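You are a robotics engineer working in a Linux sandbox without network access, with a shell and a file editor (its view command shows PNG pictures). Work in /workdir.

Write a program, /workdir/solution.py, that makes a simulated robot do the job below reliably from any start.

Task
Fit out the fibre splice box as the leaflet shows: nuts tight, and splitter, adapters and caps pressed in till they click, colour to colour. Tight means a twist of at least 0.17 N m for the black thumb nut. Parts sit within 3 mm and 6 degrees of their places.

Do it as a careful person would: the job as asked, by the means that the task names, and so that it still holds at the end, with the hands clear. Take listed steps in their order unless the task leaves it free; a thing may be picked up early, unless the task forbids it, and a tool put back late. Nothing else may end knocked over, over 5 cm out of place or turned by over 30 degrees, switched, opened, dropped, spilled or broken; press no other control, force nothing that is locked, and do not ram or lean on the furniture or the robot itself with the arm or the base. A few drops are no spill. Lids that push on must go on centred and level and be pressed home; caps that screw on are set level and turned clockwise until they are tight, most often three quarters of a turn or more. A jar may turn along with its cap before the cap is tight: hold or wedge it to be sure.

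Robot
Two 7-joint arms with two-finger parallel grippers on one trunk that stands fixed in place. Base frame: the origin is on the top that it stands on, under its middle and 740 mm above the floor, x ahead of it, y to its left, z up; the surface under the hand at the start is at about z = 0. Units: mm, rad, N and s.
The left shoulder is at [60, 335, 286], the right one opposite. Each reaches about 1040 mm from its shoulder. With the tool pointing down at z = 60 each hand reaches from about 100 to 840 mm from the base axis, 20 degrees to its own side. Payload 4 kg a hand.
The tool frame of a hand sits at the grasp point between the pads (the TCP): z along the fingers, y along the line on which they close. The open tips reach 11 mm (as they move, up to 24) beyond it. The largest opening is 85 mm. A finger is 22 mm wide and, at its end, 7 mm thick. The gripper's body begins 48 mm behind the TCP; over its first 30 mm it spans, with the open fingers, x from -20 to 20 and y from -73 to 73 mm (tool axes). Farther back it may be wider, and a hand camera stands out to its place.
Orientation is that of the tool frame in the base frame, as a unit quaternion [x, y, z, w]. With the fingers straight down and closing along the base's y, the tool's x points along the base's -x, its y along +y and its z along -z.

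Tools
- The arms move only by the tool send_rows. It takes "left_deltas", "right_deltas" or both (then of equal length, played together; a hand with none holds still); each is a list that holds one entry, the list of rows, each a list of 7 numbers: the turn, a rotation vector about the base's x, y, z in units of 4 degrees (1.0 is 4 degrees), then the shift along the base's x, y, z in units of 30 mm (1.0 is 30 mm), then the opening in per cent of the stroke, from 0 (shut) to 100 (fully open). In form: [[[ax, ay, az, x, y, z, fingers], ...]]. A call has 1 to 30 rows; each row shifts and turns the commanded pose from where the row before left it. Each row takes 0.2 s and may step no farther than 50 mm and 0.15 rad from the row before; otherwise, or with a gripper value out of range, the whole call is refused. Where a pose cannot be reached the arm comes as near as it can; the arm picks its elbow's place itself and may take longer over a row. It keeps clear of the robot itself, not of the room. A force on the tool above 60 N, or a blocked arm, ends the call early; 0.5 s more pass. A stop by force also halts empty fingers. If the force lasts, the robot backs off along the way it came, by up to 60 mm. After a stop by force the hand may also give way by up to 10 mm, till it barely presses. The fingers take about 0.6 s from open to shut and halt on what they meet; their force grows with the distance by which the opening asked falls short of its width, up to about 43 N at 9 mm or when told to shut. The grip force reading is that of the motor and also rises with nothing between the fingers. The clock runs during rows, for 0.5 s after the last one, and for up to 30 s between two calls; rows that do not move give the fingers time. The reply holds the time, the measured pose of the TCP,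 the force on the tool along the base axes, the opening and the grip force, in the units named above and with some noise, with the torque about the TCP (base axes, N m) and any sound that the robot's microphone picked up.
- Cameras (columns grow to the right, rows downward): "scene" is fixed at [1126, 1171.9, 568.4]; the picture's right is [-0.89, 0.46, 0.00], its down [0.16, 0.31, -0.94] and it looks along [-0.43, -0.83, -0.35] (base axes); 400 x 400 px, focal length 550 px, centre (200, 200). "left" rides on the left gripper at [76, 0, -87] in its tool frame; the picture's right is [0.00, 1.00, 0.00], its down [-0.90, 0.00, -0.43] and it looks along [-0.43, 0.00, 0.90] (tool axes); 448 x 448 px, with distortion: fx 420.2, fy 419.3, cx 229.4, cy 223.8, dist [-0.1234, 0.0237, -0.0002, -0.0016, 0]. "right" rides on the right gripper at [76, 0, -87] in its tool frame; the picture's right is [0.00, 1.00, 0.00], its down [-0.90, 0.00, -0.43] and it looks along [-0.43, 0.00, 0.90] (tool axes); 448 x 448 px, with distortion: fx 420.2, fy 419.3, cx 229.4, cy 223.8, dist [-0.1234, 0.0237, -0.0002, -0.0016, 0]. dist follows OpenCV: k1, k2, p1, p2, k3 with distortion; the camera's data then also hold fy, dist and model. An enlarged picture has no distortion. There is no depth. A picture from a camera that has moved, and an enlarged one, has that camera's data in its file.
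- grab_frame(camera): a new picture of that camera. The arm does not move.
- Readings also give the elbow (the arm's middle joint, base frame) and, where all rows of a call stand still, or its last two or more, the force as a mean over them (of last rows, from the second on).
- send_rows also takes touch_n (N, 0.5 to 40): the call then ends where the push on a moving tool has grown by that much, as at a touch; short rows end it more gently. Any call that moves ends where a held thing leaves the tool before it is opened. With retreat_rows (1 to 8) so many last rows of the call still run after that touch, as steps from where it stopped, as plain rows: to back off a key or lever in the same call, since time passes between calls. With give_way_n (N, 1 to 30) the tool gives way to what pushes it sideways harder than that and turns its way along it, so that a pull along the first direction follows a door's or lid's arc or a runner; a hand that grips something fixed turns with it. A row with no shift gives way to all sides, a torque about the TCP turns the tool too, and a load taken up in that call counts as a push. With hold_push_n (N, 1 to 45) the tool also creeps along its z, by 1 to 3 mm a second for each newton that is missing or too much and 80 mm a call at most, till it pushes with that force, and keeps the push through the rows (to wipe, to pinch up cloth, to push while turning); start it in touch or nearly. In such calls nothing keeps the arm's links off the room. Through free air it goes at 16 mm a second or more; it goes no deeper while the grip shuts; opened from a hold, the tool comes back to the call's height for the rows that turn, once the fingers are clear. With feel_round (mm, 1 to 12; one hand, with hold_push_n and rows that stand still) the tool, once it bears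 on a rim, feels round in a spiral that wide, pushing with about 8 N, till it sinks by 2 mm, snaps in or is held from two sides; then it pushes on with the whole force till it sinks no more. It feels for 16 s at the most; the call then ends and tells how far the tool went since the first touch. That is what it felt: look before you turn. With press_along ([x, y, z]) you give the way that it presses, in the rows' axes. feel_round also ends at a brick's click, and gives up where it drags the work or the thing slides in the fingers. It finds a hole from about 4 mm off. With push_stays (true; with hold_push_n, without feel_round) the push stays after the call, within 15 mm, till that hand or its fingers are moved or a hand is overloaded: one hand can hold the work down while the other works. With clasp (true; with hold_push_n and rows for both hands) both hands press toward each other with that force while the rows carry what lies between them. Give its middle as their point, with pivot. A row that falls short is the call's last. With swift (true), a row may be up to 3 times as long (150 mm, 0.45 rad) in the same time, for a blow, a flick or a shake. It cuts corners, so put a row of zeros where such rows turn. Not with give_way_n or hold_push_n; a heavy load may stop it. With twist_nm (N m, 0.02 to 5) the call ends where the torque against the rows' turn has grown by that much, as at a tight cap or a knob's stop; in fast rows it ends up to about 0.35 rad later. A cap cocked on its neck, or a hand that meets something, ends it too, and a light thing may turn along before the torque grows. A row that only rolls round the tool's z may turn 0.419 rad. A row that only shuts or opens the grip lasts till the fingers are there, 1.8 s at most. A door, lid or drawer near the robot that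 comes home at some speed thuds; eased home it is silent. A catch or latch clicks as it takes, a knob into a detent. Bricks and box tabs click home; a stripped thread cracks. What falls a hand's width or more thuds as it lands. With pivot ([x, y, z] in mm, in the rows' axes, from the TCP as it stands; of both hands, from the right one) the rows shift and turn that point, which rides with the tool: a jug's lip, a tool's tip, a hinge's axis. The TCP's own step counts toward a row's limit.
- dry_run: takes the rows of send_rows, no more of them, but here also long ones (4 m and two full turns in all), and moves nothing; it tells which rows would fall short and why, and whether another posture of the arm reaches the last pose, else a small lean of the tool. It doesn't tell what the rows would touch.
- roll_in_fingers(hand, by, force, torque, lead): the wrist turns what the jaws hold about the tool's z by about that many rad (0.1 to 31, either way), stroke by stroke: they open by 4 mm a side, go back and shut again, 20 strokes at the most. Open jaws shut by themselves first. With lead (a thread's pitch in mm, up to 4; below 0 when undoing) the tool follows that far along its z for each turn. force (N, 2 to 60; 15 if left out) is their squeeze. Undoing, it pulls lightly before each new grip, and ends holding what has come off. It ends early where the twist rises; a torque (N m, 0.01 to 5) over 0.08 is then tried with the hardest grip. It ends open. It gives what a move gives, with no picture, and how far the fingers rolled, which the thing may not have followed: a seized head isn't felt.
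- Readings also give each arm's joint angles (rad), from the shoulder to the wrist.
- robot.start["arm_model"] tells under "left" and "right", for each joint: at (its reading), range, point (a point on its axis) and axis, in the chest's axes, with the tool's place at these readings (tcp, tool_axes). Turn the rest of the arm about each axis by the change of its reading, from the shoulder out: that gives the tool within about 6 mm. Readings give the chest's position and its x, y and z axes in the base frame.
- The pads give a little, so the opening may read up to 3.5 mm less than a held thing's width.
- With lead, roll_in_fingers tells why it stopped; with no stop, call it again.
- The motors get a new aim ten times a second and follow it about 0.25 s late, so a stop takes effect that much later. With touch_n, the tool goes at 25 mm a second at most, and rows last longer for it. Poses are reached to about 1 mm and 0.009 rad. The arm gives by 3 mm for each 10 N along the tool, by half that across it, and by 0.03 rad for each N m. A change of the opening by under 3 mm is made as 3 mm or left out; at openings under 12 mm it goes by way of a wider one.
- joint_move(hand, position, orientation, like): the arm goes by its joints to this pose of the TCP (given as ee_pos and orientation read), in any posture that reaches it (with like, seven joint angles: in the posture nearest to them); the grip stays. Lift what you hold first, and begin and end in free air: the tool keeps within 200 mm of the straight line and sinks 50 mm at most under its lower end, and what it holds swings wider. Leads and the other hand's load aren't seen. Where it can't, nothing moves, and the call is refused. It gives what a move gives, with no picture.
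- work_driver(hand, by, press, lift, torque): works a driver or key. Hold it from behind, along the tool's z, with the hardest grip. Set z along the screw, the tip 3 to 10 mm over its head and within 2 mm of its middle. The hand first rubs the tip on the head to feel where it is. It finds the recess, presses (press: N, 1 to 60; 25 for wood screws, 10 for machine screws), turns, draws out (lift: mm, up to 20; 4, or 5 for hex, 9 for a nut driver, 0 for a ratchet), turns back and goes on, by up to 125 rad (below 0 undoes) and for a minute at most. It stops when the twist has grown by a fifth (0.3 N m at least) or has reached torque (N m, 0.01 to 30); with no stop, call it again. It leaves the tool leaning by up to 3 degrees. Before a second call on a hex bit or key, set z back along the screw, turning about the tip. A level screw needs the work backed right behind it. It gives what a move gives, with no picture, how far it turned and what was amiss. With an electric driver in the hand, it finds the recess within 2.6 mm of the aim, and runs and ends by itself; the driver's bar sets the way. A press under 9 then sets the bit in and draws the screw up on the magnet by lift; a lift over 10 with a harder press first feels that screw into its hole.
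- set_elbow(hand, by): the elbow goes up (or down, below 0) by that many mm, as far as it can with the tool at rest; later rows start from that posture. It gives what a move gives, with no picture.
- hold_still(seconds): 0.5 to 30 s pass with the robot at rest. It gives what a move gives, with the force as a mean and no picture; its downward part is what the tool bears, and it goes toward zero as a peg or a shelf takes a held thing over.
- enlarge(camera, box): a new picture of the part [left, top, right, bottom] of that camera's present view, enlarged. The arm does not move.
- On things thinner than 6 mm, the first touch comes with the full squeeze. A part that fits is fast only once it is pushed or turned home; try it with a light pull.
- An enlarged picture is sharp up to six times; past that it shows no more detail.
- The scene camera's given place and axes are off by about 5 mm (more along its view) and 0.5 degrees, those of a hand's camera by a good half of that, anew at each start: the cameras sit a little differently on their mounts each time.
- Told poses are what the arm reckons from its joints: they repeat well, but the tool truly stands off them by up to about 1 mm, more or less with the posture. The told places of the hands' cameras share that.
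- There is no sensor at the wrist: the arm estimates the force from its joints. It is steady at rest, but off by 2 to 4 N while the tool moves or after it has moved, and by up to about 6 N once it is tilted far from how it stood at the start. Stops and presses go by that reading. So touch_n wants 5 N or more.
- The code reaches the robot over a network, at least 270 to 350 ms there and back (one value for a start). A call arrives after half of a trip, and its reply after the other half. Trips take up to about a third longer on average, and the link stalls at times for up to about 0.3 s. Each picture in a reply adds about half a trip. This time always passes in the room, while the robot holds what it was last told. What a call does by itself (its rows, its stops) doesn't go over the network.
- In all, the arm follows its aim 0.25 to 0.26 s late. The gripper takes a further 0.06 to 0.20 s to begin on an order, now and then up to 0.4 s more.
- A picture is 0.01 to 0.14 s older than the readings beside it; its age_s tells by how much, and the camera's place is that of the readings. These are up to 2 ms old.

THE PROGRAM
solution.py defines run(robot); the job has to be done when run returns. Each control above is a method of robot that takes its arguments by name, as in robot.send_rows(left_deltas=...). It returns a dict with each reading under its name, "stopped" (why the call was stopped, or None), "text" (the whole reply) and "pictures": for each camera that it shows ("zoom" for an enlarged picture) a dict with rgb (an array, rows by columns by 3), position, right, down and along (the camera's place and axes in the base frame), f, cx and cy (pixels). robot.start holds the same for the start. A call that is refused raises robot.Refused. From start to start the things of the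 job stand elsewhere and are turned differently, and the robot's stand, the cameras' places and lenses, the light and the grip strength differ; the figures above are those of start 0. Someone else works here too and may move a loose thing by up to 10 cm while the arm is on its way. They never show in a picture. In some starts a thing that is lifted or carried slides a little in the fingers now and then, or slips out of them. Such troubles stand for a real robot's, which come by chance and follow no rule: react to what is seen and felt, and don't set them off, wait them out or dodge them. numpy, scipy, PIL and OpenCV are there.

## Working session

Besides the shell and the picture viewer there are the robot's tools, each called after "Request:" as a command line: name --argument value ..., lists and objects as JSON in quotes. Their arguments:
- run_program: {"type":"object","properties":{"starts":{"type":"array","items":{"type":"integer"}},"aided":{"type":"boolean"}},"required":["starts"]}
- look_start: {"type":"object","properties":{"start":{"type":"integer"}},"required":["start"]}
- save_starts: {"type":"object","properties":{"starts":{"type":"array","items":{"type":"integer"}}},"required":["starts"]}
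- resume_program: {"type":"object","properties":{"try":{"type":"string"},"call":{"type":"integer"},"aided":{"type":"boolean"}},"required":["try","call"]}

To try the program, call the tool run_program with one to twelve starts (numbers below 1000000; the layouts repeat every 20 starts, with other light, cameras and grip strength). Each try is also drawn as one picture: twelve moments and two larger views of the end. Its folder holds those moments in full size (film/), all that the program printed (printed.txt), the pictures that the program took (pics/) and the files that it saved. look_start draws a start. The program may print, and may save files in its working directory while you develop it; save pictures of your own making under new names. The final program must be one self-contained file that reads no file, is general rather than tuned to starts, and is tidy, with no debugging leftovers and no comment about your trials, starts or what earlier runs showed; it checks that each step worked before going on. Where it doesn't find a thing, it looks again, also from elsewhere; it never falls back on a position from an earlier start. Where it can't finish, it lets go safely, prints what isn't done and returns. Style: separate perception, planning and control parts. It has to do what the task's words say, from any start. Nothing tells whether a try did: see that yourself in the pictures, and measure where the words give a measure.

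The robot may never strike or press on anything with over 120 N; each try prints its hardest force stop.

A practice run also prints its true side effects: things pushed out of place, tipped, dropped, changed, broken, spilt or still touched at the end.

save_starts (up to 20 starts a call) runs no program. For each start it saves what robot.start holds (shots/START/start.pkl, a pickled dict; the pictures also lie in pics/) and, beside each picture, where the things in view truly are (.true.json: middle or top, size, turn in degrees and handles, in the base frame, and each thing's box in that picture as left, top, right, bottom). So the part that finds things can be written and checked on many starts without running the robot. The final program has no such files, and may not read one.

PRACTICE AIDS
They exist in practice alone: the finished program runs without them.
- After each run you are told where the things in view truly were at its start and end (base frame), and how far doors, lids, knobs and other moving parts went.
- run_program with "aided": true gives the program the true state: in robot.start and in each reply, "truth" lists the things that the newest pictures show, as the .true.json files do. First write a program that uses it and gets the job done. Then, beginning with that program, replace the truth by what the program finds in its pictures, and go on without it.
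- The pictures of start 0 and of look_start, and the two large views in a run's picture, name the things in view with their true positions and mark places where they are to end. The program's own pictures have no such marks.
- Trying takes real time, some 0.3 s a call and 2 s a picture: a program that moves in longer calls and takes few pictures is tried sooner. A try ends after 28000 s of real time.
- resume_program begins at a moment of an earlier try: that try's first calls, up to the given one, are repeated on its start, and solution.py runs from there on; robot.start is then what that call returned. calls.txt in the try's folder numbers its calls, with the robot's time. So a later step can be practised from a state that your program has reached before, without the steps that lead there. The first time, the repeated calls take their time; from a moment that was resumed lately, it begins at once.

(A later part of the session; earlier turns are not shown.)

```bash
cd /workdir; cat src/20_perception.py | head -520
```

```text
# ======================================================================================
# Perception
# ======================================================================================

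LABELS = ("table", "white", "grey", "black", "blue", "green", "red", "yellow", "orange", "hidden")
TABLE, WHITE, GREY, BLACK, HIDDEN = (LABELS.index(name) for name in ("table", "white", "grey", "black", "hidden"))

# Hues are the logarithms of red over green and blue over green. The table is beige, and the others are counted from it.
BEIGE = (0.2, -0.4)
HUES = {"table": (0, 0), "grey": (-0.02, 0.15), "blue": (-0.45, 0.8), "green": (-0.85, -0.35), "red": (0.95, 0.1),
        "yellow": (0, -0.85), "orange": (0.42, -0.38)}

# A reading above GLARE may in truth be higher still. The hue is then in doubt, and the amount of blue has to tell.
GLARE = math.log(246 + 12)
BLUES = {"table": 0, "grey": 0.4, "blue": 0.4, "green": -0.45, "red": -0.8, "yellow": -1, "orange": -0.62}

# How well each label of a pixel agrees with the colour of a solid.
AGREEMENT = {"white": {"white": 1, "grey": 0.6}, "black": {"black": 1, "grey": 0.5}, "grey": {"grey": 1, "black": 1, "table": 0.3},
             "metal": {"white": 1, "grey": 1, "black": 0.5, "table": 0.3}, "winding": {"yellow": 1, "orange": 1, "black": 0.8},
             "floor": {"grey": 1, "black": 1}, "splices": {"white": 1, "grey": 1, "black": 1, "table": 1},
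             "orange": {"orange": 1, "red": 0.7}, "blue": {"blue": 1}, "green": {"green": 1}, "red": {"red": 1}, "yellow": {"yellow": 1}}


def label_weights(colour):
    return np.array([AGREEMENT[colour].get(label, 0) for label in LABELS])


@dataclass(eq=False)
class Camera:
    """What is learnt about a hand's camera while working: its mount, and how the table looks to it."""
    correction: np.ndarray = field(default_factory=lambda: np.eye(4))
    table_hue: tuple = BEIGE


class View:
    """An undistorted picture, with the camera's pose and the gripper that shows in it."""

    def __init__(self, picture, camera, gripper):
        axes = np.array([picture["right"], picture["down"], picture["along"]]).T
        self.told = frame(Rotation.from_matrix(axes).as_matrix(), picture["position"])
        self.focal, self.centre = picture["f"], np.array([picture["cx"], picture["cy"]]) - 0.5
        self.rgb = picture["rgb"].astype(np.float32)
        self.size = np.array(self.rgb.shape[1::-1])
        self.camera, self.gripper = camera, gripper

    @property
    def pose(self):
        return self.told @ self.camera.correction

    def project(self, points):
        local = apply(inverse(self.pose), points)
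        return local[..., :2] / np.maximum(local[..., 2:], 1) * self.focal + self.centre

    def cast(self, pixels, height):
        """The points at this height that show at the pixels."""
        pose = self.pose
        rays = (pixels - self.centre) / self.focal @ pose[:3, :2].T + pose[:3, 2]
        return pose[:3, 3] + rays * (height - pose[2, 3]) / np.minimum(rays[..., 2:], -0.05)

    def scale(self, point):
        """Pixels for each mm at a point."""
        return self.focal / max(apply(inverse(self.pose), point)[2], 1)

    def within(self, pixels, margin=0):
        return np.all((pixels >= margin) & (pixels <= self.size - 1 - margin), axis=-1)

    def paint(self, canvas, corners, value, origin=(0, 0), zoom=1):
        """Fills the outline of a convex piece on a canvas that starts at the pixel `origin`."""
        pixels = np.clip((self.project(corners) - origin) * zoom, -2e4, 2e4)
        cv2.fillConvexPoly(canvas, cv2.convexHull((pixels * 16).round().astype(np.int32)), value, shift=4)

    def cover(self, things):
        """The pixels that these things take up."""
        canvas, pose = np.zeros(self.rgb.shape[:2], np.uint8), self.pose
        for thing in things:
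            for solid in thing.shape.solids:
                corners = apply(thing.pose, solid.corners)
                if ((corners - pose[:3, 3]) @ pose[:3, 2]).min() > 20:
                    self.paint(canvas, corners, 1)
        return canvas

    def sample(self, image, points, outside=0):
        pixels = self.project(points)
        column, row = np.moveaxis(np.clip(pixels.round(), 0, self.size - 1).astype(int), -1, 0)
        return np.where(self.within(pixels), image[row, column], outside)

    @cached_property
    def logs(self):
        """The logarithms of red, green and blue."""
        return np.moveaxis(np.log(cv2.GaussianBlur(self.rgb, (0, 0), 0.8) + 12), -1, 0).copy()

    @cached_property
    def tones(self):
        """Brightness and hue of each pixel."""
        red, green, blue = self.logs
        return (red + green + blue) / 3, np.dstack([red - green, blue - green])

    def compare(self, hue):
        """How far each pixel is from a hue, and its logarithms, of which those in glare are raised to suit that hue."""
        offsets = np.float32([hue[0], 0, hue[1]])[:, None, None]
        logs = np.where(self.logs > GLARE, (self.logs - offsets).max(axis=0) + offsets, self.logs)
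        return np.linalg.norm(logs - logs[1] - offsets, axis=0), logs

    @property
    def labels(self):
        return self._labels(tuple(self.camera.table_hue))

    @lru_cache(maxsize=32)
    def _labels(self, table_hue):
        gap, logs = self.compare(table_hue)
        glaring = (self.logs > GLARE).sum(axis=0)
        bare = logs[:, (gap < 0.05) & (glaring < 3)]
        level = np.median(bare, axis=1) if bare.shape[1] > 2000 else np.percentile(logs, 90, axis=(1, 2))
        brightness, gaps = logs.mean(axis=0) - level.mean(), []
        for name, offset in HUES.items():
            gap, logs = self.compare(np.add(table_hue, offset))
            excess = logs[2] - level[2] - BLUES[name]
            gaps.append(gap + (glaring > 0) * np.maximum(0.5 * excess - 0.05, 0.1 * np.abs(excess)))
        labels = np.array([LABELS.index(name) for name in HUES], np.uint8)[np.argmin(gaps, axis=0)]
        labels[glaring == 3] = WHITE
        plain = (labels == GREY) | (labels == TABLE)
        labels[(labels == GREY) & (brightness > -0.05)] = WHITE
        labels[plain & (brightness < -0.65)] = BLACK
        labels[self.cover([self.gripper]) > 0] = HIDDEN
        return labels


# ---- Fitting a shape to the edges in pictures ----

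def in_sight(eye, points, covers):
    """Which of the points can be seen from `eye` past these things."""
    shown = np.ones(len(points), bool)
    for cover in covers:
        local = inverse(cover.pose)
        for solid in cover.shape.solids:
            if solid.depth(apply(local, [eye]))[0] > 0:
                shown[shown] = np.isinf(solid.entries(apply(local, eye), apply(local, points[shown])))
    return shown


def outline(view, thing, others=()):
    """The points, tangents and contrasts of the thing's edges that the view shows."""
    parts = [(apply(thing.pose, mark.points), mark.tangents @ thing.pose[:3, :3].T, np.full(len(mark.points), mark.contrast))
             for mark in thing.shape.marks]
    for solid in thing.shape.solids if thing.shape.traced else ():
        corners = apply(thing.pose, solid.corners)
        pixels = view.project(corners)
        ring = cv2.convexHull(pixels.astype(np.float32), returnPoints=False)[:, 0]
        lengths = np.linalg.norm(pixels[np.roll(ring, -1)] - pixels[ring], axis=1)
        reached = np.r_[0, np.cumsum(lengths)]
        stops = np.linspace(0, reached[-1], int(np.clip(reached[-1] / 5, 12, 120)), endpoint=False)
        side = np.searchsorted(reached, stops, side="right") - 1
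        starts, steps = corners[ring[side]], corners[np.roll(ring, -1)[side]] - corners[ring[side]]
        parts.append((starts + steps * ((stops - reached[side]) / lengths[side])[:, None], unit(steps), np.zeros(len(stops))))
    points, tangents, contrasts = (np.concatenate(column) for column in zip(*parts))
    shown = view.within(view.project(points), 4) & in_sight(view.pose[:3, 3], points, (thing, view.gripper, *others))
    return points[shown], tangents[shown], contrasts[shown]


def match_edges(view, thing, others, reach):
    """Looks across the thing's outline for edges, up to `reach` mm away.

    Gives the outline's points, the pixels that each gains for each mm that it moves, and the
    distance in pixels to its edge, which is NaN where there is none."""
    points, tangents, contrasts = outline(view, thing, others)
    if len(points) < 3:
        return np.zeros((0, 3)), np.zeros((0, 3)), np.zeros(0)
    pixels = view.project(points)
    along = unit(view.project(points + 0.1 * tangents) - pixels)
    across = along[:, ::-1] * (1, -1)
    gains = np.stack([((view.project(points + 0.1 * axis) - pixels) * across).sum(axis=1) / 0.1 for axis in np.eye(3)], axis=1)
    reach = max(2, round(reach * view.scale(points.mean(axis=0))))
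    steps = np.arange(-reach - 1.5, reach + 1.6, 0.5)
    profile = 0
    for aside in (-1.5, 0, 1.5):
        grid = ((pixels + aside * along)[:, None] + steps[:, None] * across[:, None]).astype(np.float32)
        profile += cv2.remap(view.rgb, grid, None, cv2.INTER_CUBIC, borderMode=cv2.BORDER_REPLICATE) / 3
    change, steps = profile[:, 4:] - profile[:, :-4], steps[2:-2]
    strength = np.linalg.norm(change, axis=2) * (change.sum(axis=2) * contrasts[:, None] >= 0)
    peaks = (strength[:, 1:-1] >= strength[:, 2:]) & (strength[:, 1:-1] > strength[:, :-2])
    merit = np.sqrt(strength[:, 1:-1]) * peaks * np.exp(-0.5 * (steps[1:-1] / reach) ** 2)
    best, rows = merit.argmax(axis=1) + 1, np.arange(len(points))
    before, peak, after = (strength[rows, best + k] for k in (-1, 0, 1))
    offsets = steps[best] + np.clip(0.25 * (before - after) / np.minimum(before - 2 * peak + after, -1e-6), -0.5, 0.5)
    return points, gains, np.where((peak > 12) & peaks.any(axis=1), offsets, np.nan)


def slack(shifts, turns):
    """How far a pose may be off along and about three axes, from mm and degrees."""
    return np.r_[shifts, np.radians(turns)]


ON_TABLE = slack((10, 10, 0.3), (0.15, 0.15, 20))


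def fit(views, thing, allowed, axes=np.eye(3), others=(), reaches=(3, 2, 1.2, 0.7, 0.4)):
    """Moves the thing on to the edges in the views, as `allowed` along and about the given axes.

    Gives the moved thing and the share of its outline that has an edge under it."""
    pivot, state = frame(axes, thing.pose[:3, 3]), np.zeros(6)
    local, support = inverse(pivot) @ thing.pose, 0.0
    for reach in reaches:
        matches = [match_edges(view, thing, others, reach) for view in views]
        points, gains, offsets = (np.concatenate(column) for column in zip(*matches))
        found = ~np.isnan(offsets)
        if found.sum() < 8:
            return thing, 0.0
        gains, offsets = gains[found] @ axes, offsets[found]
        levers = np.c_[gains, np.cross((points[found] - thing.pose[:3, 3]) @ axes, gains)]
        scale = np.median(np.linalg.norm(gains, axis=1))
        spread, trust = max(0.4, 0.35 * reach * scale), min(1, 40 / len(offsets))
        step = np.zeros(6)
        for _ in range(6):
            weights = trust / (spread ** 2 + (offsets - levers @ step) ** 2) ** 2 * spread ** 2
            step = np.linalg.solve((levers.T * weights) @ levers + np.diag(allowed ** -2),
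                                   (levers.T * weights) @ offsets - state / allowed ** 2)
        state += step
        thing = thing.at(pivot @ twist(state) @ local)
        support = np.sum(np.abs(offsets - levers @ step) < max(0.8, 0.25 * scale)) / len(found)
    return thing, float(support)


def sweep(view, thing, extents, step, axes=np.eye(3), others=(), keep=1):
    """Tries the thing over a grid of moves along and about the axes, and gives those with most edges under them."""
    points, tangents, contrasts = outline(view, thing, others)
    if len(points) < 8:
        return [thing]
    pivot = frame(axes, thing.pose[:3, 3])
    steps = np.r_[[step] * 3, [step / thing.shape.radius] * 3]
    moves = np.array(list(itertools.product(*[np.arange(-round(a / b), round(a / b) + 1) * b for a, b in zip(extents, steps)])))
    poses = np.array([pivot @ twist(move) @ inverse(pivot) for move in moves])
    some = np.s_[::max(1, len(points) // 200)]
    pixels, ahead = (view.project(np.einsum("kij,nj->kni", poses[:, :3, :3], p[some]) + poses[:, None, :3, 3])
                     for p in (points, points + 0.1 * tangents))
    blur = max(1.0, 0.3 * step * view.scale(points.mean(axis=0)))
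    image, across = cv2.GaussianBlur(view.rgb, (0, 0), blur), 1.5 * blur * unit(ahead - pixels)[..., ::-1] * (1, -1)
    outer, inner = (cv2.remap(image, (pixels + side * across).astype(np.float32), None, cv2.INTER_LINEAR,
                              borderMode=cv2.BORDER_REPLICATE) for side in (1, -1))
    strength = np.linalg.norm(outer - inner, axis=2) * ((outer - inner).sum(axis=2) * contrasts[some] >= 0)
    merit, found = np.sqrt(strength).mean(axis=1), []
    for _ in range(keep):
        best = merit.argmax()
        found.append(thing.at(poses[best] @ thing.pose))
        merit[np.abs((moves - moves[best]) / steps).max(axis=1) < 1.5] = 0
    return found


# ---- Finding the box, and learning the cameras from it ----

def blobs(mask, least):
    """The middle, area and number of each patch in a mask, and the picture of these numbers."""
    count, numbers, stats, middles = cv2.connectedComponentsWithStats(mask.astype(np.uint8))
    return [(middles[k], stats[k, cv2.CC_STAT_AREA], k) for k in range(1, count) if stats[k, cv2.CC_STAT_AREA] >= least], numbers


def find_box(views, contents=()):
    """Finds the box by the coloured rings of its panel, or gives None. `contents` are in the box's frame."""
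    best, best_support = None, 0.45
    for view in views:
        rings = []
        for colour, port in PORTS.items():
            for middle, area, _ in blobs(view.labels == LABELS.index(colour), 60)[0]:
                point = view.cast(middle, PANEL_TOP)
                if 350 < area / view.scale(point) ** 2 < 1600:
                    rings.append((np.array(port), point[:2]))
        tried = []
        for (port_a, ring_a), (port_b, ring_b) in itertools.combinations(rings, 2):
            apart = np.linalg.norm(port_b - port_a)
            if apart == 0 or abs(np.linalg.norm(ring_b - ring_a) - apart) > 3 + 0.06 * apart:
                continue
            yaw = heading(ring_b - ring_a) - heading(port_b - port_a)
            pose = shift(*(ring_a + ring_b) / 2, 0) @ turn("z", yaw) @ shift(*-(port_a + port_b) / 2, 0)
            if any(distance(pose, other) < 4 for other in tried):
                continue
            tried.append(pose)
            others = [item.at(pose @ item.pose) for item in contents]
            box = sweep(view, Thing(BOX, pose), slack((8, 8, 0), (0, 0, 4)), 2, others=others)[0]
            box, support = fit([view], box, slack((10, 10, 5), (0.4, 0.4, 5)), others=others)
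            if support > best_support:
                best, best_support = box, support
    return best and best.at(levelled(best.pose))


def levelled(pose):
    return shift(*pose[:2, 3], 0) @ turn("z", heading(pose[:3, 0]))


def table_hue(views):
    """The commonest beige in front of the robot, out of the glare, which is that of the table."""
    points = np.array([(x, y, 0) for x in range(300, 700, 3) for y in range(-400, 400, 3)])
    red, green, blue = np.hstack([[view.sample(colour, points, np.nan) for colour in view.logs] for view in views])
    hues = np.c_[red - green, blue - green]
    hues = hues[(red < GLARE) & (np.linalg.norm(hues - BEIGE, axis=1) < 0.14)]
    if len(hues) < 1500:
        return BEIGE
    hues = hues[::len(hues) // 1500]
    commonest = hues[cKDTree(hues).query_ball_point(hues, 0.04, return_length=True).argmax()]
    return tuple(np.median(hues[np.linalg.norm(hues - commonest, axis=1) < 0.1], axis=0))


def learn_mount(camera, views, box):
    """Sets the camera's mount from several views of the box; gives the box, or None."""
    seen = [fit([view], sweep(view, box, slack((18, 18, 8), (0, 0, 0)), 2)[0], slack((10, 10, 10), (1, 1, 2))) for view in views]
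    seen = [(view, inverse(thing.pose) @ view.pose) for view, (thing, support) in zip(views, seen) if support > 0.5]
    if len(seen) < 2:
        return None
    wrist = shift(0, 40, 100)

    def box_pose(values):
        return box.pose @ twist([values[6], values[7], 0, 0, 0, values[8]])

    def errors(values):
        gaps = [untwist(inverse(view.told @ twist(values[:6]) @ wrist) @ box_pose(values) @ in_box @ wrist) for view, in_box in seen]
        return np.r_[np.ravel(gaps / slack([0.5] * 3, [0.12] * 3)), values[:6] / slack([4] * 3, [0.3] * 3)]

    values = least_squares(errors, np.zeros(9), x_scale="jac").x
    camera.correction = twist(values[:6])
    return box.at(box_pose(values))


# ---- Finding the fixtures on a map of the table ----

class TableMap:
    """The labels of many views, laid out on the table's plane. What is seen in glare counts for little."""
    STEP = 3
    XS, YS = np.arange(-51, 950, STEP), np.arange(-700, 700, STEP)

    def __init__(self, views):
        points = np.stack([*np.meshgrid(self.XS, self.YS), np.zeros((len(self.YS), len(self.XS)))], axis=-1)
        labels = np.array([view.sample(view.labels, points, HIDDEN) for view in views])
        weights = (labels != HIDDEN) * np.where([view.sample(view.logs[1], points) > GLARE for view in views], 0.1, 1)
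        weights /= np.maximum(weights.sum(axis=0), 0.1)
        self.bare = (weights * (labels == TABLE)).sum(axis=0) >= 0.3
        patches, numbers = blobs(cv2.morphologyEx(self.bare.astype(np.uint8), cv2.MORPH_OPEN, np.ones((3, 3))), 1)
        largest = numbers == max(patches, key=lambda patch: patch[1])[2]
        self.top = cv2.morphologyEx(largest.astype(np.uint8), cv2.MORPH_CLOSE, np.ones((31, 31)))
        self.plain = (weights * np.isin(labels, (WHITE, GREY))).sum(axis=0) * ~self.bare

    def cells(self, points):
        column = np.clip((points[..., 0] - self.XS[0]) / self.STEP, 0, len(self.XS) - 1).round().astype(int)
        row = np.clip((points[..., 1] - self.YS[0]) / self.STEP, 0, len(self.YS) - 1).round().astype(int)
        return row, column

    def bears(self, thing):
        """Whether the thing is over the table, with enough bare table around it to be lying there."""
        under, beside = (self.cells(circle(radius, *thing.pose[:3, 3]).points) for radius in (7, thing.shape.radius + 6))
        return thing.pose[0, 3] > self.XS[0] and self.top[under].any() and self.bare[beside].mean() > 0.2

    def without(self, thing, image):
        image = image.astype(np.float32)
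        row, column = self.cells(apply(thing.pose, thing.shape.corners))
        cv2.fillConvexPoly(image, cv2.convexHull(np.c_[column, row].astype(np.int32)), 0)
        return image

    def search(self, patches, yaws):
        """The pose at which the patches (image, xs, ys) are best filled, and the least filled one's share."""
        best = (-1, None)
        half = int(max(math.hypot(max(np.abs(xs)), max(np.abs(ys))) for _, xs, ys in patches) / self.STEP) + 1
        grid = np.stack([*np.meshgrid(*[np.arange(-half, half + 1) * self.STEP] * 2), np.zeros((2 * half + 1,) * 2)], axis=-1)
        for yaw in yaws:
            x, y, _ = np.moveaxis(apply(turn("z", -yaw), grid), -1, 0)
            score = 1
            for image, xs, ys in patches:
                kernel = ((x >= xs[0]) & (x <= xs[1]) & (y >= ys[0]) & (y <= ys[1])).astype(np.float32)
                score = score * (0.1 + cv2.filter2D(image, -1, kernel / kernel.sum(), borderType=cv2.BORDER_CONSTANT))
            row, column = np.unravel_index(score.argmax(), score.shape)
            if score[row, column] > best[0]:
                best = (score[row, column], shift(self.XS[column], self.YS[row], 0) @ turn("z", yaw))
        return best[1], best[0] ** (1 / len(patches)) - 0.1


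def find_board(table, box):
    """The leaflet's board: a long plain patch with bare table in front of it and at its ends."""
    plain, bare = table.without(box, table.plain), table.bare.astype(np.float32)
    patches = [(plain, (-25, 0), (-210, -100)), (plain, (-25, 0), (-100, 100)), (plain, (-25, 0), (100, 210)),
               (bare, (0, 12), (-210, 0)), (bare, (0, 12), (0, 210)), (bare, (-10, 10), (212, 232)), (bare, (-10, 10), (-232, -212))]
    pose, share = table.search(patches, np.arange(-90, 90, 3))
    pose, share = table.search(patches, heading(pose[:3, 0]) + np.arange(-2, 2.1, 0.5))
    return Thing(BOARD, pose) if share > 0.45 else None


def find_rack(table, views, box, board):
    plain, bare = table.without(box, table.plain), table.bare.astype(np.float32)
    plain = table.without(board, plain) if board else plain
    patches = [(plain, xs, span(16)) for xs in ((-122, -75), (-75, 75), (75, 122))]
    patches += [(bare, span(110), (19, 28)), (bare, span(110), (-28, -19))]
    pose, share = table.search(patches, np.arange(0, 180, 3))
    return fit(views, Thing(RACK, pose), ON_TABLE, reaches=(5, 3, 2, 1))[0] if share > 0.5 else None


# ---- Finding the loose parts ----

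def likeness(view, thing, patch=None, hidden=None):
    """How well the picture's colours agree with the thing, from 0 to 1.

    Pixels of the mask `patch` that the thing leaves uncovered count against it."""
    pixels = view.project(apply(thing.pose, thing.shape.corners))
    side = 1.5 * np.ptp(pixels, axis=0).max()
    low, zoom = (pixels.min(axis=0) + pixels.max(axis=0) - side) / 2, 96 / side
    columns, rows = (low[:, None] + np.arange(96) / zoom).round().astype(int)
    window = np.ix_(np.clip(rows, 0, view.size[1] - 1), np.clip(columns, 0, view.size[0] - 1))
    labels = view.labels[window]
    shown = (labels != HIDDEN) & (window[0] == rows[:, None]) & (window[1] == columns)
    if hidden is not None:
        shown &= hidden[window] == 0
    canvas, eye = np.zeros(labels.shape, np.uint8), apply(inverse(thing.pose), view.pose[:3, 3])
    solids = sorted(thing.shape.solids, key=lambda solid: -solid.depth(eye[None])[0])
    up = thing.pose[2, :3]
    up = up if thing.shape.round else up * (np.abs(up) == np.abs(up).max())
    for number, solid in enumerate(solids, 1):
        corners = apply(thing.pose, solid.corners)
        if solid.colour == "metal":     # its flanks mirror whatever is around them
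            view.paint(canvas, corners, 255, low, zoom)
            heights = solid.corners @ up
            corners = corners[heights >= heights.max() - 0.15 * np.ptp(heights)]
        view.paint(canvas, corners, number, low, zoom)
    shown &= canvas != 255
    canvas[canvas == 255] = 0
    weights = np.array([np.zeros(len(LABELS))] + [label_weights(solid.colour) for solid in solids])
    counted = (canvas > 0) if patch is None else (canvas > 0) | patch[window]
    return float(weights[canvas, labels][shown].sum() / max((counted & shown).sum(), 0.75 * (canvas > 0).sum(), 1))


def resting(shape, rest):
    """The shape's pose when it lies that way on the table, over the origin."""
    return raised(rest, -lowest(Thing(shape, rest)))


def yaws_of(shape, rest, step):
    return (0,) if shape.round and abs(rest[2, 2]) > 0.9 else range(0, 360, step)


def plausibility(thing):
    """One for a part that lies as it usually does, and less for any other."""
    return 1 if thing.shape.rests[0][2, :3] @ thing.pose[2, :3] > 0.97 else 0.88


def key_mask(view, shape):
    """The pixels whose colour gives the shape away."""
    names = {SPLITTER: ("white", "grey", "orange"), COVER: ("white", "grey"),
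             DRUM: ("black", "yellow", "orange")}.get(shape, (shape.solids[0].colour,))
    return np.isin(view.labels, [LABELS.index(name) for name in names])


def find_parts(view, shape, known):
    """Whatever might be this shape in the view, away from the known things, each with its merit."""
    hidden = cv2.dilate(view.cover(known), np.ones((3, 3)))
    patches, numbers = blobs(key_mask(view, shape) & (hidden == 0), 25)
    sides = np.sort(np.ptp(shape.corners if shape.solids[0].colour == "black" else shape.solids[0].corners, axis=0))
    found = []
    for _, _, number in patches:
        patch = numbers == number
        hull = cv2.convexHull(cv2.findNonZero(patch.astype(np.uint8)))[:, 0]
        area = cv2.contourArea(hull) / view.scale(view.cast(hull.mean(axis=0), 10)) ** 2
        if not 0.4 * sides[0] * sides[1] < area < 2 * sides[1] * sides[2]:
            continue
        for rest in shape.rests:
            lying, yaws = resting(shape, rest), yaws_of(shape, rest, 6 if shape.radius > 50 else 15)
            moments = cv2.moments(view.cast(hull, 1.2 * lying[2, 3])[:, :2].astype(np.float32))
            x, y = moments["m10"] / moments["m00"], moments["m01"] / moments["m00"]
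            guesses = [Thing(shape, shift(x, y, 0) @ turn("z", yaw) @ lying) for yaw in yaws]
            guess = max(guesses, key=lambda thing: likeness(view, thing, patch, hidden))
            if likeness(view, guess, patch, hidden) < 0.35:
                continue
            reach = min(8, 0.25 * shape.radius)
            guess = sweep(view, guess, (reach, reach, 0, 0, 0, (len(yaws) > 1) * reach / shape.radius), reach / 4, others=known)[0]
            thing, support = fit([view], guess, ON_TABLE, others=known, reaches=(2, 1.2, 0.7, 0.4))
            found.append((likeness(view, thing, patch, hidden) * (0.6 + 0.4 * support) * plausibility(thing), thing))
    return found


def take_stock(views, table, wanted, known, mistakes=()):
    """Finds the wanted shapes lying on the table, apart from known mistakes; a shape that is wanted twice is listed twice."""
    sightings = [(merit, thing, view) for view in views for shape in dict.fromkeys(wanted) for merit, thing in find_parts(view, shape, known)
                 if table.bears(thing) and all(wrong.shape is not shape or distance(wrong.pose, thing.pose) > 15 for wrong in mistakes)]
    sightings.sort(key=lambda sighting: sighting[0])
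    hidden = {view: view.cover([*known, view.gripper]) for view in views}
    rated = []
    for merit, thing, _ in sightings:
        agreeing = {view: other_merit for other_merit, other, view in sightings
                    if other.shape is thing.shape and distance(other.pose, thing.pose) < 14 and abs(other.pose[2, 3] - thing.pose[2, 3]) < 0.7}
        corners = apply(thing.pose, thing.shape.corners)
        clear = [view for view in views if not view.sample(hidden[view], corners, 1).any()] or list(agreeing)
        rated.append((sum(agreeing.get(view, 0) for view in clear) / (len(clear) + 0.2) + 0.05 * merit, thing, list(agreeing)))
    stock, wanted = [], list(wanted)
    for merit, thing, seen_in in sorted(rated, key=lambda entry: -entry[0]):
        if merit > 0.3 and thing.shape in wanted and all(distance(thing.pose, other.pose) > 15 for other in stock):
            stock.append(fit(seen_in, thing, ON_TABLE, others=known, reaches=(3, 2, 1.5))[0])
            wanted.remove(thing.shape)
    return stock


def top_evidence(view, thing, others):
    """Above zero if the side that is taken for the thing's top looks like it, and below zero if it does not."""
    shape, top = thing.shape, thing.shape.corners[:, 2].max()
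    facing = unit(view.pose[:3, 3] - apply(thing.pose, (0, 0, top))) @ thing.pose[:3, 2]
    labels = np.where(view.cover(others), HIDDEN, view.labels)
    if shape.hollow:
        brightness = np.where(labels == HIDDEN, np.nan, view.tones[0])
        rim, inside = (view.sample(brightness, apply(thing.pose, circle(shape.hollow + k, 0, 0, top).points), np.nan) for k in (1.4, -1.8))
        scores = (0.15 + inside - rim)[~np.isnan(inside - rim)]
    else:
        colour, points = shape.face
        labels = view.sample(labels, apply(thing.pose, points), HIDDEN)
        scores = label_weights(colour)[labels[labels != HIDDEN]] - 0.2
    return facing * scores.mean() if facing > 0.08 and len(scores) > 15 else 0


def face_up(views, thing, others=()):
    """The thing itself, or the thing turned over if the views show its top on the other side."""
    over = thing.at(thing.pose @ UPSIDE_DOWN)
    if thing.shape.face or thing.shape.hollow:
        return max((thing, over), key=lambda option: sum(top_evidence(view, option, others) for view in views))
    return over if thing.shape.reversible and over.pose[2, 2] > 0.4 else thing


def look_alikes(thing):
    """The thing in its pose, and in those that are easily mistaken for it."""
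    moves = {"adapter": [UPSIDE_DOWN], "grommet": [UPSIDE_DOWN], "splitter": [shift(4, 0, 0), shift(-4, 0, 0)]}
```

```bash
cd /workdir; sed -n 520,760p src/20_perception.py; ls -lt dev | head -12; for f in t38 t39 t40 t41 t11; do echo "== $f"; cat dev/$f.py; done
```

```text
    moves = {"adapter": [UPSIDE_DOWN], "grommet": [UPSIDE_DOWN], "splitter": [shift(4, 0, 0), shift(-4, 0, 0)]}
    return [thing] + [thing.at(thing.pose @ move) for move in moves.get(thing.shape.kind, [])]


def best_match(views, shape, place, known):
    """How well the shape matches what close views show lying on the table at a place, and how it lies there."""
    masks = [key_mask(view, shape) & (view.cover(known) == 0) for view in views]

    def rated(guess):
        thing, support = fit(views, guess, slack((10, 10, 0.7), (0.3, 0.3, 20)), others=known, reaches=(2, 1.2, 0.7, 0.4, 0.25))
        agreement = np.mean([likeness(view, thing, mask) for view, mask in zip(views, masks)])
        return agreement * (0.5 + 0.5 * support) * plausibility(thing), support, thing

    sightings = [pair for view in views for pair in find_parts(view, shape, known)
                 if np.linalg.norm(pair[1].pose[:2, 3] - place[:2]) < 12 + 0.4 * shape.radius]
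    found = [rated(guess) for _, sighting in sorted(sightings, key=itemgetter(0))[-4:] for guess in look_alikes(face_up(views, sighting))]
    if not found:
        return 0, None
    _, support, thing = max(found, key=itemgetter(0))
    if support < 0.62:      # the colours may have told the wrong turn
        found += [rated(Thing(shape, levelled(thing.pose) @ turn("z", yaw) @ resting(shape, rest)))
                  for rest in shape.rests for yaw in yaws_of(shape, rest, 15)]
    merit, _, thing = max(found, key=itemgetter(0))
    return merit, face_up(views, thing)


TWINS = {NUT: GROMMET, GROMMET: NUT}    # these look much the same from afar


def recognise(views, expected, known):
    """The expected part, or its twin, as close views show it lying on the table; None if it is not there."""
    merit, thing = best_match(views, expected.shape, expected.pose[:3, 3], known)
    if merit < 0.7 and expected.shape in TWINS:
        twin_merit, twin = best_match(views, TWINS[expected.shape], expected.pose[:3, 3], known)
        if twin_merit > max(merit, 0.5) + 0.15:
            return twin
    return thing if merit > 0.45 else None


# ---- Finding a part that has fallen, in whatever pose ----

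def expected_colours(view, known):
    """For each colour of the known things, the pixels in which it should show."""
    nearest, colours = np.full(view.labels.shape, math.inf), np.full(view.labels.shape, "", object)
    for thing in known:
        local = inverse(thing.pose)
        for solid in thing.shape.solids:
            rows, columns = np.nonzero(view.cover([Thing(Shape("", [solid]), thing.pose)]))
            entries = solid.entries(apply(local, view.pose[:3, 3]), apply(local, view.cast(np.c_[columns, rows], 0)))
            front = entries < nearest[rows, columns] + 1e-4
            nearest[rows[front], columns[front]], colours[rows[front], columns[front]] = entries[front], solid.colour
    return {colour: colours == colour for colour in AGREEMENT}


class Leftover(View):
    """A view in which the known things are blanked out, so that only what lies on them or among them is left.

    The box's floor is bluish, in light and in shade, which tells it from the black and the metal parts."""
    labels = None

    def __init__(self, view, known):
        labels, expected = view.labels.copy(), expected_colours(view, known)
        (brightness, hue), scale = view.tones, view.scale(view.cast(view.size / 2, 0))
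        warmth = cv2.GaussianBlur(hue[..., 0] - hue[..., 1], (0, 0), max(1, 0.5 * scale))
        floor = expected.pop("floor") & np.isin(labels, (TABLE, WHITE, GREY, BLACK))
        if floor.sum() > 300:
            bare = floor & (warmth <= np.percentile(warmth[floor], 70))
            bright, warm = (tone - np.median(tone[bare]) for tone in (brightness, warmth))
            labels[floor] = np.select([warm + 0.06 * bright > 0.08, warm - 0.025 * bright > 0.04], [WHITE, BLACK], TABLE)[floor]
            labels[expected["white"] & (labels == BLACK) & (bright > -0.1)] = HIDDEN
        margin = np.ones((2 * math.ceil(0.5 * scale) + 1,) * 2)
        for colour, area in expected.items():
            labels[(cv2.dilate(area.astype(np.uint8), margin) > 0) & (label_weights(colour)[view.labels] > 0)] = HIDDEN
        vars(self).update(vars(view), labels=labels)


def likely_places(views, masks, shape, place, reach):
    """Up to three points about a place at which all the masks show a patch of the shape's size."""
    steps = np.arange(-reach, reach + 1, 4)
    points = np.stack(np.meshgrid(place[0] + steps, place[1] + steps, np.arange(6, 90, 4)), axis=-1).reshape(-1, 3)
    votes, size = 0, 0.4 * min(shape.radius, 50)
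    for view, mask in zip(views, masks):
        middle, surround = (cv2.GaussianBlur(mask.astype(np.float32), (0, 0), k * size * view.scale(place)) for k in (1, 3))
        votes = votes + view.sample(middle - surround, points) / len(views)
    for _ in range(3):
        if votes.max() > 0.06:
            best = points[votes.argmax()]
            votes[np.linalg.norm(points[:, :2] - best[:2], axis=1) < 1.5 * shape.radius] = 0
            yield best


def nudged(thing, step):
    pivot = shift(*thing.pose[:3, 3])
    return thing.at(pivot @ twist(step) @ inverse(pivot) @ thing.pose)


def climb(merit, thing, allowed, rounds):
    """Betters a thing's pose by drawing poses about it, each round more like the best ones of the round before."""
    draw, mean, spread = np.random.default_rng(0).multivariate_normal, np.zeros(6), np.eye(6)
    for _ in range(rounds):
        best = np.array(sorted(draw(mean, spread, 30), key=lambda step: -merit(nudged(thing, step * allowed)))[:6])
        mean, spread = best.mean(axis=0), 0.5 * spread + 0.5 * (best - mean).T @ (best - mean) / len(best)
    return nudged(thing, mean * allowed)


def find_fallen(views, shape, known, place, reach, guesses):
    """The part within reach of a place or about one of the guesses, from views that look at it from different sides."""
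    views, room = [Leftover(view, known) for view in views], Room(known)
    masks, size = [key_mask(view, shape) for view in views], 0.2 * shape.radius

    def agreement(thing):
        return np.mean([likeness(view, thing, mask) for view, mask in zip(views, masks)])

    def fitted(thing, tilt):
        thing, support = fit(views, thing, slack([3] * 3, (tilt, tilt, 20)), others=known, reaches=(3, 2, 1.2, 0.6))
        misfit = np.clip(abs(min(room.clearance(thing), lowest(thing))) - 1.5, 0, 6) + max(0, -3 - lowest(thing))
        return (agreement(thing) + support) / 2 - 0.02 * misfit + 0.03 * (tilt < 1), thing, tilt

    guesses = list(guesses)
    for point, rest in itertools.product(likely_places(views, masks, shape, place, reach), shape.rests):
        turned = [Thing(shape, shift(*point) @ turn("z", yaw) @ rest) for yaw in yaws_of(shape, rest, 15)]
        guesses.append(climb(agreement, max(turned, key=agreement), slack([size] * 3, (0, 0, 10)), 4))
    found = []
    for guess in sorted(guesses, key=agreement)[-4:]:
        leaning = climb(agreement, guess, slack([0.7 * size] * 3, (20, 20, 10)), 12)
        found += [fitted(option, tilt) for thing, tilt in ((guess, 0.3), (leaning, 10)) for option in look_alikes(face_up(views, thing))]
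    found = sorted(found, key=itemgetter(0))[-4:]
    for step in np.random.default_rng(0).normal(size=(12, 6)):
        found = [max((merit, thing, tilt), fitted(nudged(thing, step * slack([0.3 * size] * 3, (tilt, tilt, 5))), tilt), key=itemgetter(0))
                 for merit, thing, tilt in found]
    merit, thing, _ = max(found, key=itemgetter(0), default=(0, None, 0))
    return face_up(views, thing) if merit > 0.42 else None


def reconsider(views, lying, expected, others, reach):
    """Looks for a part in any pose, if it was not found `lying` on the table or may be leaning on something."""
    views = [*expected.seen_in, *views]
    if len(views) < 2 or (lying and (lying.shape is not expected.shape or Room(others).clearance(lying) > 3)):
        return lying
    fallen = find_fallen(views, expected.shape, others, expected.pose[:3, 3], reach, [lying or expected])
    if fallen is None or (lying and not has_slid(lying, fallen, 3)):
        return lying
    return replace(fallen, seen_in=tuple(views[:3]))


# ---- Checking a part in the fingers or on its seat ----

def fit_held(view, thing, tool):
    """The held part as the hand's own camera shows it, or None. Only a large part's depth can be told from one view."""
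    axes, matt = tool[:3, :3], thing.shape.solids[0].colour != "metal"
    skew = 1 if thing.shape.radius > 25 else 0.15   # the pads set a small part square

    def fitted(guess):
        return fit([view], guess, slack((1.5, 1, 0.4), (0.4, 2, skew)), axes, reaches=(1, 0.7, 0.4, 0.25))

    slides = [(0, 0), (3, 0), (-3, 0), (6, 0), (-6, 0)] + [(0, 4.5)] * (thing.shape.radius > 50)
    guesses = [thing.at(shift(*axes[:, ::2] @ slide) @ thing.pose) for slide in slides]
    fits = [fitted(sweep(view, guess, slack((1.5, 2.5, 0), (0, 0, 1.5 * skew)), 0.5, axes)[0]) for guess in guesses]
    found, support = max(fits, key=lambda pair: pair[1] + matt * likeness(view, pair[0]) - 0.03 * distance(pair[0].pose, thing.pose))
    if thing.shape.kind == "adapter" and support < 0.07 + fitted(found.at(found.pose @ UPSIDE_DOWN))[1]:
        return None     # its two ends cannot be told apart
    return face_up([view], found) if support > 0.35 else None


def has_slid(before, after, tolerance):
    """Whether a part has moved by more than so many mm, or tipped by twice as many degrees."""
    tilt = angle_between(before.pose[:3, 2], after.pose[:3, 2])
    return distance(before.pose, after.pose) > tolerance or min(tilt, 180 - tilt) > 2 * tolerance


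def is_on_seat(view, seated, others):
    thing, support = fit([view], seated, slack((0.7, 0.7, 1), (0.5, 0.5, 1)), others=others, reaches=(2, 1.2, 0.7, 0.4))
    return support > 0.4 and likeness(view, thing) > 0.62 and distance(thing.pose, seated.pose) < 2.5
total 2476
-rw-r--r-- 1 agent agent    3820 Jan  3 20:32 lib.py
-rw-r--r-- 1 agent agent    2654 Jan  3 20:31 e.py
-rw-r--r-- 1 agent agent     824 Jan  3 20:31 t41.py
-rw-r--r-- 1 agent agent     892 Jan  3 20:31 t37.py
-rw-r--r-- 1 agent agent    1169 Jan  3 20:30 t40.py
-rw-r--r-- 1 agent agent     667 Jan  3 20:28 t39.py
-rw-r--r-- 1 agent agent    1331 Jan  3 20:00 t38.py
drwxr-xr-x 2 agent agent    4096 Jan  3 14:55 src_036
-rw-r--r-- 1 agent agent    1383 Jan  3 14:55 lint.py
-rw-r--r-- 1 agent agent     851 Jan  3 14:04 x_q.py
== t38
import glob,json,numpy as np,cv2,os
rows=[]; seen=set()
for d in sorted(glob.glob('/workdir/runs/*'),reverse=True):
    s=int(d.split('start')[-1])
    if s in seen: continue
    z={}
    for f in sorted(glob.glob(d+'/pics/0[0-6]?_zoom.json')):
        c=json.load(open(f)); p=np.array(c['position'])
        for h,q in (('left',(590,-46,426)),('right',(590,46,426))):
            if np.linalg.norm(p-q)<8 and h not in z: z[h]=cv2.imread(f[:-4]+'png')[...,::-1]
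    if len(z)<2: continue
    seen.add(s)
    for h in z:
        st=cv2.imread(d+f'/pics/000_{h}.png')[...,::-1]
        rows.append((float(np.percentile(z[h][...,1],75)),s,h,np.percentile(z[h].reshape(-1,3),75,axis=0),round((z[h][...,0]>250).mean(),2),st.mean().round(),np.percentile(st[...,1],75)))
rows.sort(key=lambda r:r[0]); print(len(rows)); print([int(r[0]) for r in rows])
for r in rows[:4]+rows[-12:]: print(r)
d='/workdir/runs/036_start243/pics/'
print([(f.split('/')[-1][:3],int(np.percentile(cv2.imread(f)[...,1],75))) for f in sorted(glob.glob(d+'*.png'))][:70])
ims=[cv2.resize(cv2.imread(d+n),(300,300),interpolation=cv2.INTER_AREA) for n in ('000_left.png','000_right.png','089_zoom.png','096_zoom.png','126_zoom.png','138_zoom.png','143_zoom.png','152_zoom.png')]
cv2.imwrite('/workdir/pics/z.png',np.vstack([np.hstack(ims[:4]),np.hstack(ims[4:])]))
== t39
import glob,numpy as np,cv2
rows=[]
for d in glob.glob('/workdir/shots/1???'):
    s=int(d[-4:])
    for h in ('left','right','scene'):
        im=cv2.imread(d+f'/pics/000_{h}.png')[...,::-1]; ref=cv2.imread(f'/workdir/shots/{s%20}/pics/000_{h}.png')
        rows.append((int(np.percentile(im[...,1],75)),s,h,round(float((im[...,0]>250).mean()),2),round(float((im[...,1]>250).mean()),2),round(float((im[...,2]>250).mean()),2)))
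rows.sort(); H=[r for r in rows if r[2]!='scene']
print(len(H),np.percentile([r[0] for r in H],[0,1,5,25,50,75,90,95,98,100])); print(H[:5]); print(*H[-16:],sep='\n'); S=[r for r in rows if r[2]=='scene']; print(S[:3],S[len(S)//2],S[-4:])
== t40
from t37 import *
H=[]
for d_ in sorted(glob.glob('/workdir/shots/1???')):
    st=pickle.load(open(d_+'/start.pkl','rb'))
    for h in HANDS:
        v=mkview(st['pictures'][h],h,Camera()); H.append((*table_hue([v]),int(d_[-4:])))
H=np.array(H); print(np.percentile(H[:,:2],[0,1,3,10,50,90,97,99,100],axis=0).T.round(3)); print(H[np.argsort(H[:,1])][[0,1,2,-5,-4,-3,-2,-1]]); print(H[np.argsort(H[:,0])][[0,1,2,-3,-2,-1]])
points = np.array([(x, y, 0) for x in range(300, 700, 3) for y in range(-400, 400, 3)])
for S in (S1[:5],S1[5:]):
    red, green, blue = np.hstack([[view.sample(colour, points, np.nan) for colour in view.logs] for view in S])
    hues = np.c_[red - green, blue - green][(red > np.nanmedian(red) - 0.2) & (red < GLARE)]
    print(np.histogram2d(*hues.T,[np.arange(0.02,0.31,0.04),np.arange(-0.6,-0.05,0.03)])[0].astype(int))
print(np.arange(-0.6,-0.05,0.03))
v=S1[7]
for name,p in (('orange',(476,-250,8)),('blue',(558,-220,8)),('green',(636,-180,8)),('floor',(470,-30,6)),('table',(650,-50,0)),('table',(450,-190,0))):
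    print(name,[np.exp([w.sample(c,np.array(p,float),np.nan) for c in w.logs]).round()-12 for w in (S1[2],S1[6],S1[7],S1[8])])
== t41
from lib import *
from collections import defaultdict
R=defaultdict(list)
for r in ('028_start180','028_start183','028_start185','029_start194','029_start199'):
    V=loadviews(r)
    for tag,ns,a,b,o in loadfits(r):
        if tag!='rec' or not b: continue
        for v in [V[n] for n in ns]+list(V.values())[:10]:
            m=cv2.erode(v.cover([b]),np.ones((3,3)))>0
            if m.sum()<50: continue
            l=v.labels; t=np.median(v.logs[:,l==TABLE],axis=1); c=b.shape.solids[0].colour
            if c=='metal': c='white'
            k=m&(l==LABELS.index(c))
            if k.sum()>30: R[c+' '+b.shape.kind].append(np.percentile(v.logs[:,k],70,axis=1)-t)
for k in sorted(R):
    a=np.array(R[k]); print(k,len(a),np.nanmedian(a,axis=0),'G',np.nanpercentile(a[:,1],[10,90]),'B',np.nanpercentile(a[:,2],[10,90]))
== t11
from lib import *
# regression of recognise against what the runs found
n=0; t0=time.time()
for r in sys.argv[1:]:
    V=loadviews(r); F=loadfits(r)
    for tag,ns,a,b,o in F:
        if tag=='rec':
            t=time.time(); c=recognise([V[n] for n in ns],b or a,o); t=time.time()-t; n+=1
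            if (c is None)!=(b is None) or c and (distance(b.pose,c.pose)>0.7 or angle_between(b.pose[:3,2],c.pose[:3,2])>3) or t>4:
                print(r,ns,a.shape.name,b and ps(b.pose),c and ps(c.pose),round(t),flush=True)
print(n,(time.time()-t0)/n)
```

```bash
cd /workdir; grep -n "table_hue\|\.labels\|\.tones\|def \|^class " src/40_control.py src/30_planning.py | head -150; ls runs | tail -50; cat dev/ed.py
```

```text
src/40_control.py:16:class Trouble(Exception):
src/40_control.py:20:class Lost(Trouble):
src/40_control.py:23:    def __init__(self, thing, how):
src/40_control.py:28:def around(thing, margin):
src/40_control.py:34:class Arm:
src/40_control.py:37:    def __init__(self, robot, readings, hand):
src/40_control.py:49:    def reading(self, name):
src/40_control.py:53:    def pose(self):
src/40_control.py:57:    def gap(self):
src/40_control.py:61:    def held(self):
src/40_control.py:65:    def body(self):
src/40_control.py:68:    def call(self, control, **arguments):
src/40_control.py:79:    def rows(self, poses):
src/40_control.py:86:    def can_follow(self, poses):
src/40_control.py:93:    def send(self, poses, **options):
src/40_control.py:111:    def glide(self, poses):
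src/40_control.py:116:    def raise_elbow(self):
src/40_control.py:121:    def follow(self, route):
src/40_control.py:128:    def move(self, goal, row_shift=25):
src/40_control.py:131:    def feel(self, poses, touch=TOUCH):
src/40_control.py:140:    def press(self, lowest_height):
src/40_control.py:155:    def withdraw(self, height):
src/40_control.py:164:    def flipped(self):
src/40_control.py:168:    def unflip(self):
src/40_control.py:181:    def set_opening(self, opening):
src/40_control.py:185:    def fits(self, grip, tolerance):
src/40_control.py:188:    def check_hold(self):
src/40_control.py:193:    def take(self, thing, grip):
src/40_control.py:204:    def let_go(self, play=8):
src/40_control.py:210:    def look(self, points=None):
src/40_control.py:224:    def measure_held(self, tolerance=2.2):
src/40_control.py:232:class Bench:
src/40_control.py:239:    def __init__(self, robot):
src/40_control.py:249:    def other(self, arm):
src/40_control.py:252:    def contents(self):
src/40_control.py:255:    def known(self):
src/40_control.py:258:    def things(self, without=None):
src/40_control.py:261:    def room(self, without=None):
src/40_control.py:266:    def route(self, arm, goal, opening=None, beside=False, then=()):
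src/40_control.py:281:    def try_travel(self, arm, goal, opening=None, beside=False, then=()):
src/40_control.py:288:    def travel(self, arm, goal, opening=None, beside=False):
src/40_control.py:293:    def parking(arm):
src/40_control.py:296:    def back_out(self, arm):
src/40_control.py:302:    def park(self, arm):
src/40_control.py:310:    def straighten(self):
src/40_control.py:317:    def view_from(self, arm, pose, thing=None):
src/40_control.py:323:    def survey(self, wanted):
src/40_control.py:334:                arm.camera.table_hue = table_hue(own)
src/40_control.py:343:    def learn_bench(self, views):
src/40_control.py:356:    def calibrate(self, arm):
src/40_control.py:365:    def look_round(self, place, thing=None):
src/40_control.py:378:    def search(self, shape, place):
src/40_control.py:386:    def inspect(self, arm, tool, thing):
src/40_control.py:395:    def measure_box(self, view, covers):
src/40_control.py:405:class Job(Bench):
src/40_control.py:408:    def __init__(self, robot):
src/40_control.py:416:    def choose_pick(self, thing, step, room):
src/40_control.py:427:    def sight(self, thing, step):
src/40_control.py:452:    def drag_free(self, thing):
src/40_control.py:465:    def pick_up(self, step):
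src/40_control.py:485:    def offer(self, giver, taker):
src/40_control.py:496:    def hand_over(self, giver):
src/40_control.py:524:    def set_down(self, arm):
src/40_control.py:541:    def placings(self, arm, step):
src/40_control.py:544:    def fetch(self, step):
src/40_control.py:557:    def line_up(self, arm, step):
src/40_control.py:570:    def insert(arm, goal, step):
src/40_control.py:586:    def roll(arm, step, angle, torque):
src/40_control.py:595:    def screw_down(self, arm, step):
src/40_control.py:606:    def has_snapped(self):
src/40_control.py:609:    def press_on_top(self, arm, step):
src/40_control.py:622:    def sees_in_place(self, arm, step, heights=(0,)):
src/40_control.py:630:    def finish(self, arm, step):
src/40_control.py:644:    def put(self, arm, step):
src/40_control.py:654:    def take_up(self, step):
src/40_control.py:672:    def recover(self):
src/40_control.py:680:    def start_over(self):
src/40_control.py:685:    def in_stock(self, shape):
src/40_control.py:688:    def has_all(self, shape):
src/40_control.py:691:    def attempt(self, step, trouble, afresh):
src/40_control.py:712:    def work(self):
src/40_control.py:726:    def leave(self):
src/40_control.py:735:def run(robot):
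src/30_planning.py:7:class Step:
src/30_planning.py:16:    def inside(self):
src/30_planning.py:21:def leaflet():
src/30_planning.py:33:class Reach:
src/30_planning.py:36:    def __init__(self, start, hand):
src/30_planning.py:44:    def joints(self, pose):
src/30_planning.py:57:    def elbow_height(self, pose):
src/30_planning.py:62:    def strain(self, pose, spin_limit=2.65):
src/30_planning.py:71:    def crossing(self, pose):
src/30_planning.py:76:    def swing_and_yaw(self, pose, spin):
src/30_planning.py:87:def gripper(pose, gap):
src/30_planning.py:91:def backed(pose, length):
src/30_planning.py:102:def line(start, goal, row_shift=ROW_SHIFT):
src/30_planning.py:109:def descent(goal, step, start):
src/30_planning.py:118:def routes(reach, start, spin, goal, carried, room, pace):
src/30_planning.py:120:    def clearance(pose):
src/30_planning.py:146:def viewpoints(reach, place):
src/30_planning.py:157:class Grip:
src/30_planning.py:164:    def lets_in(self, shape):
src/30_planning.py:172:    def turned(self, pose):
src/30_planning.py:175:    def variants(self):
src/30_planning.py:188:def pinch(width, closing, approach, depth, middle=(0, 0, 0), cost=0.0, may_lean=True):
src/30_planning.py:194:def side_pinches(width, depth, pad_end):
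src/30_planning.py:199:def either_side(grips):
src/30_planning.py:203:def cassette_grips():
src/30_planning.py:223:def spins(shape, step=15):
src/30_planning.py:228:def grips_along(shape, direction, least_cosine):
src/30_planning.py:241:def makeshift_grips(shape, down):
src/30_planning.py:266:def roomy_opening(room, tool, width, plays=(14, 10, 7, 4.5)):
src/30_planning.py:286:def placings(reach, room, seat, shape, grip):
src/30_planning.py:298:def handover_grips(shape, grip):
src/30_planning.py:312:def handover_poses(giver, taker, room, places, grip, other):
src/30_planning.py:328:class Pick:
src/30_planning.py:334:    def resembles(self, other, degrees):
src/30_planning.py:339:def picks(thing, seat, reaches, room, poses):
src/30_planning.py:347:def ranked_picks(grips, thing, seat, reaches, room, poses):
src/30_planning.py:372:def way_out(room, carried):
src/30_planning.py:376:    def snag(step):
src/30_planning.py:386:def touches(point, reaches, room):
src/30_planning.py:395:def drags(thing, reaches, room):
src/30_planning.py:401:    def passes(item, step, margin):
src/30_planning.py:404:    def merit(step):
src/30_planning.py:413:def free_places(table, room, reach):
src/30_planning.py:427:def meeting_places(table, room, reach):
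src/30_planning.py:433:def settings_down(reach, room, places, shape, grip):
028_start183
028_start184
028_start185
028_start186
028_start187
028_start188
028_start189
028_start190
028_start191
029_start192
029_start193
029_start194
029_start195
029_start196
029_start197
029_start198
029_start199
029_start201
029_start202
029_start205
029_start207
030_start220
030_start223
030_start224
030_start226
030_start228
030_start229
030_start230
030_start231
030_start234
030_start235
030_start238
030_start239
031_start235
032_start235
033_start235
034_start234
035_start239
036_start240
036_start241
036_start242
036_start243
036_start244
036_start245
036_start246
036_start247
036_start248
036_start249
036_start250
036_start259
P,L,C,S='/workdir/src/20_perception.py','/workdir/src/30_planning.py','/workdir/src/40_control.py','/workdir/src/10_shapes.py'
D='/workdir/dev/debug.py'
def sub(f,a,b):
    s=open(f).read(); assert s.count(a)==1,(f,a,s.count(a)); open(f,'w').write(s.replace(a,b))
def cut(f,a,b,new):
    """replace from the start of a up to (not including) b"""
    s=open(f).read(); assert s.count(a)==1,(a,s.count(a)); i=s.index(a); j=s.index(b,i+len(a)) if b else len(s); open(f,'w').write(s[:i]+new+s[j:])
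```

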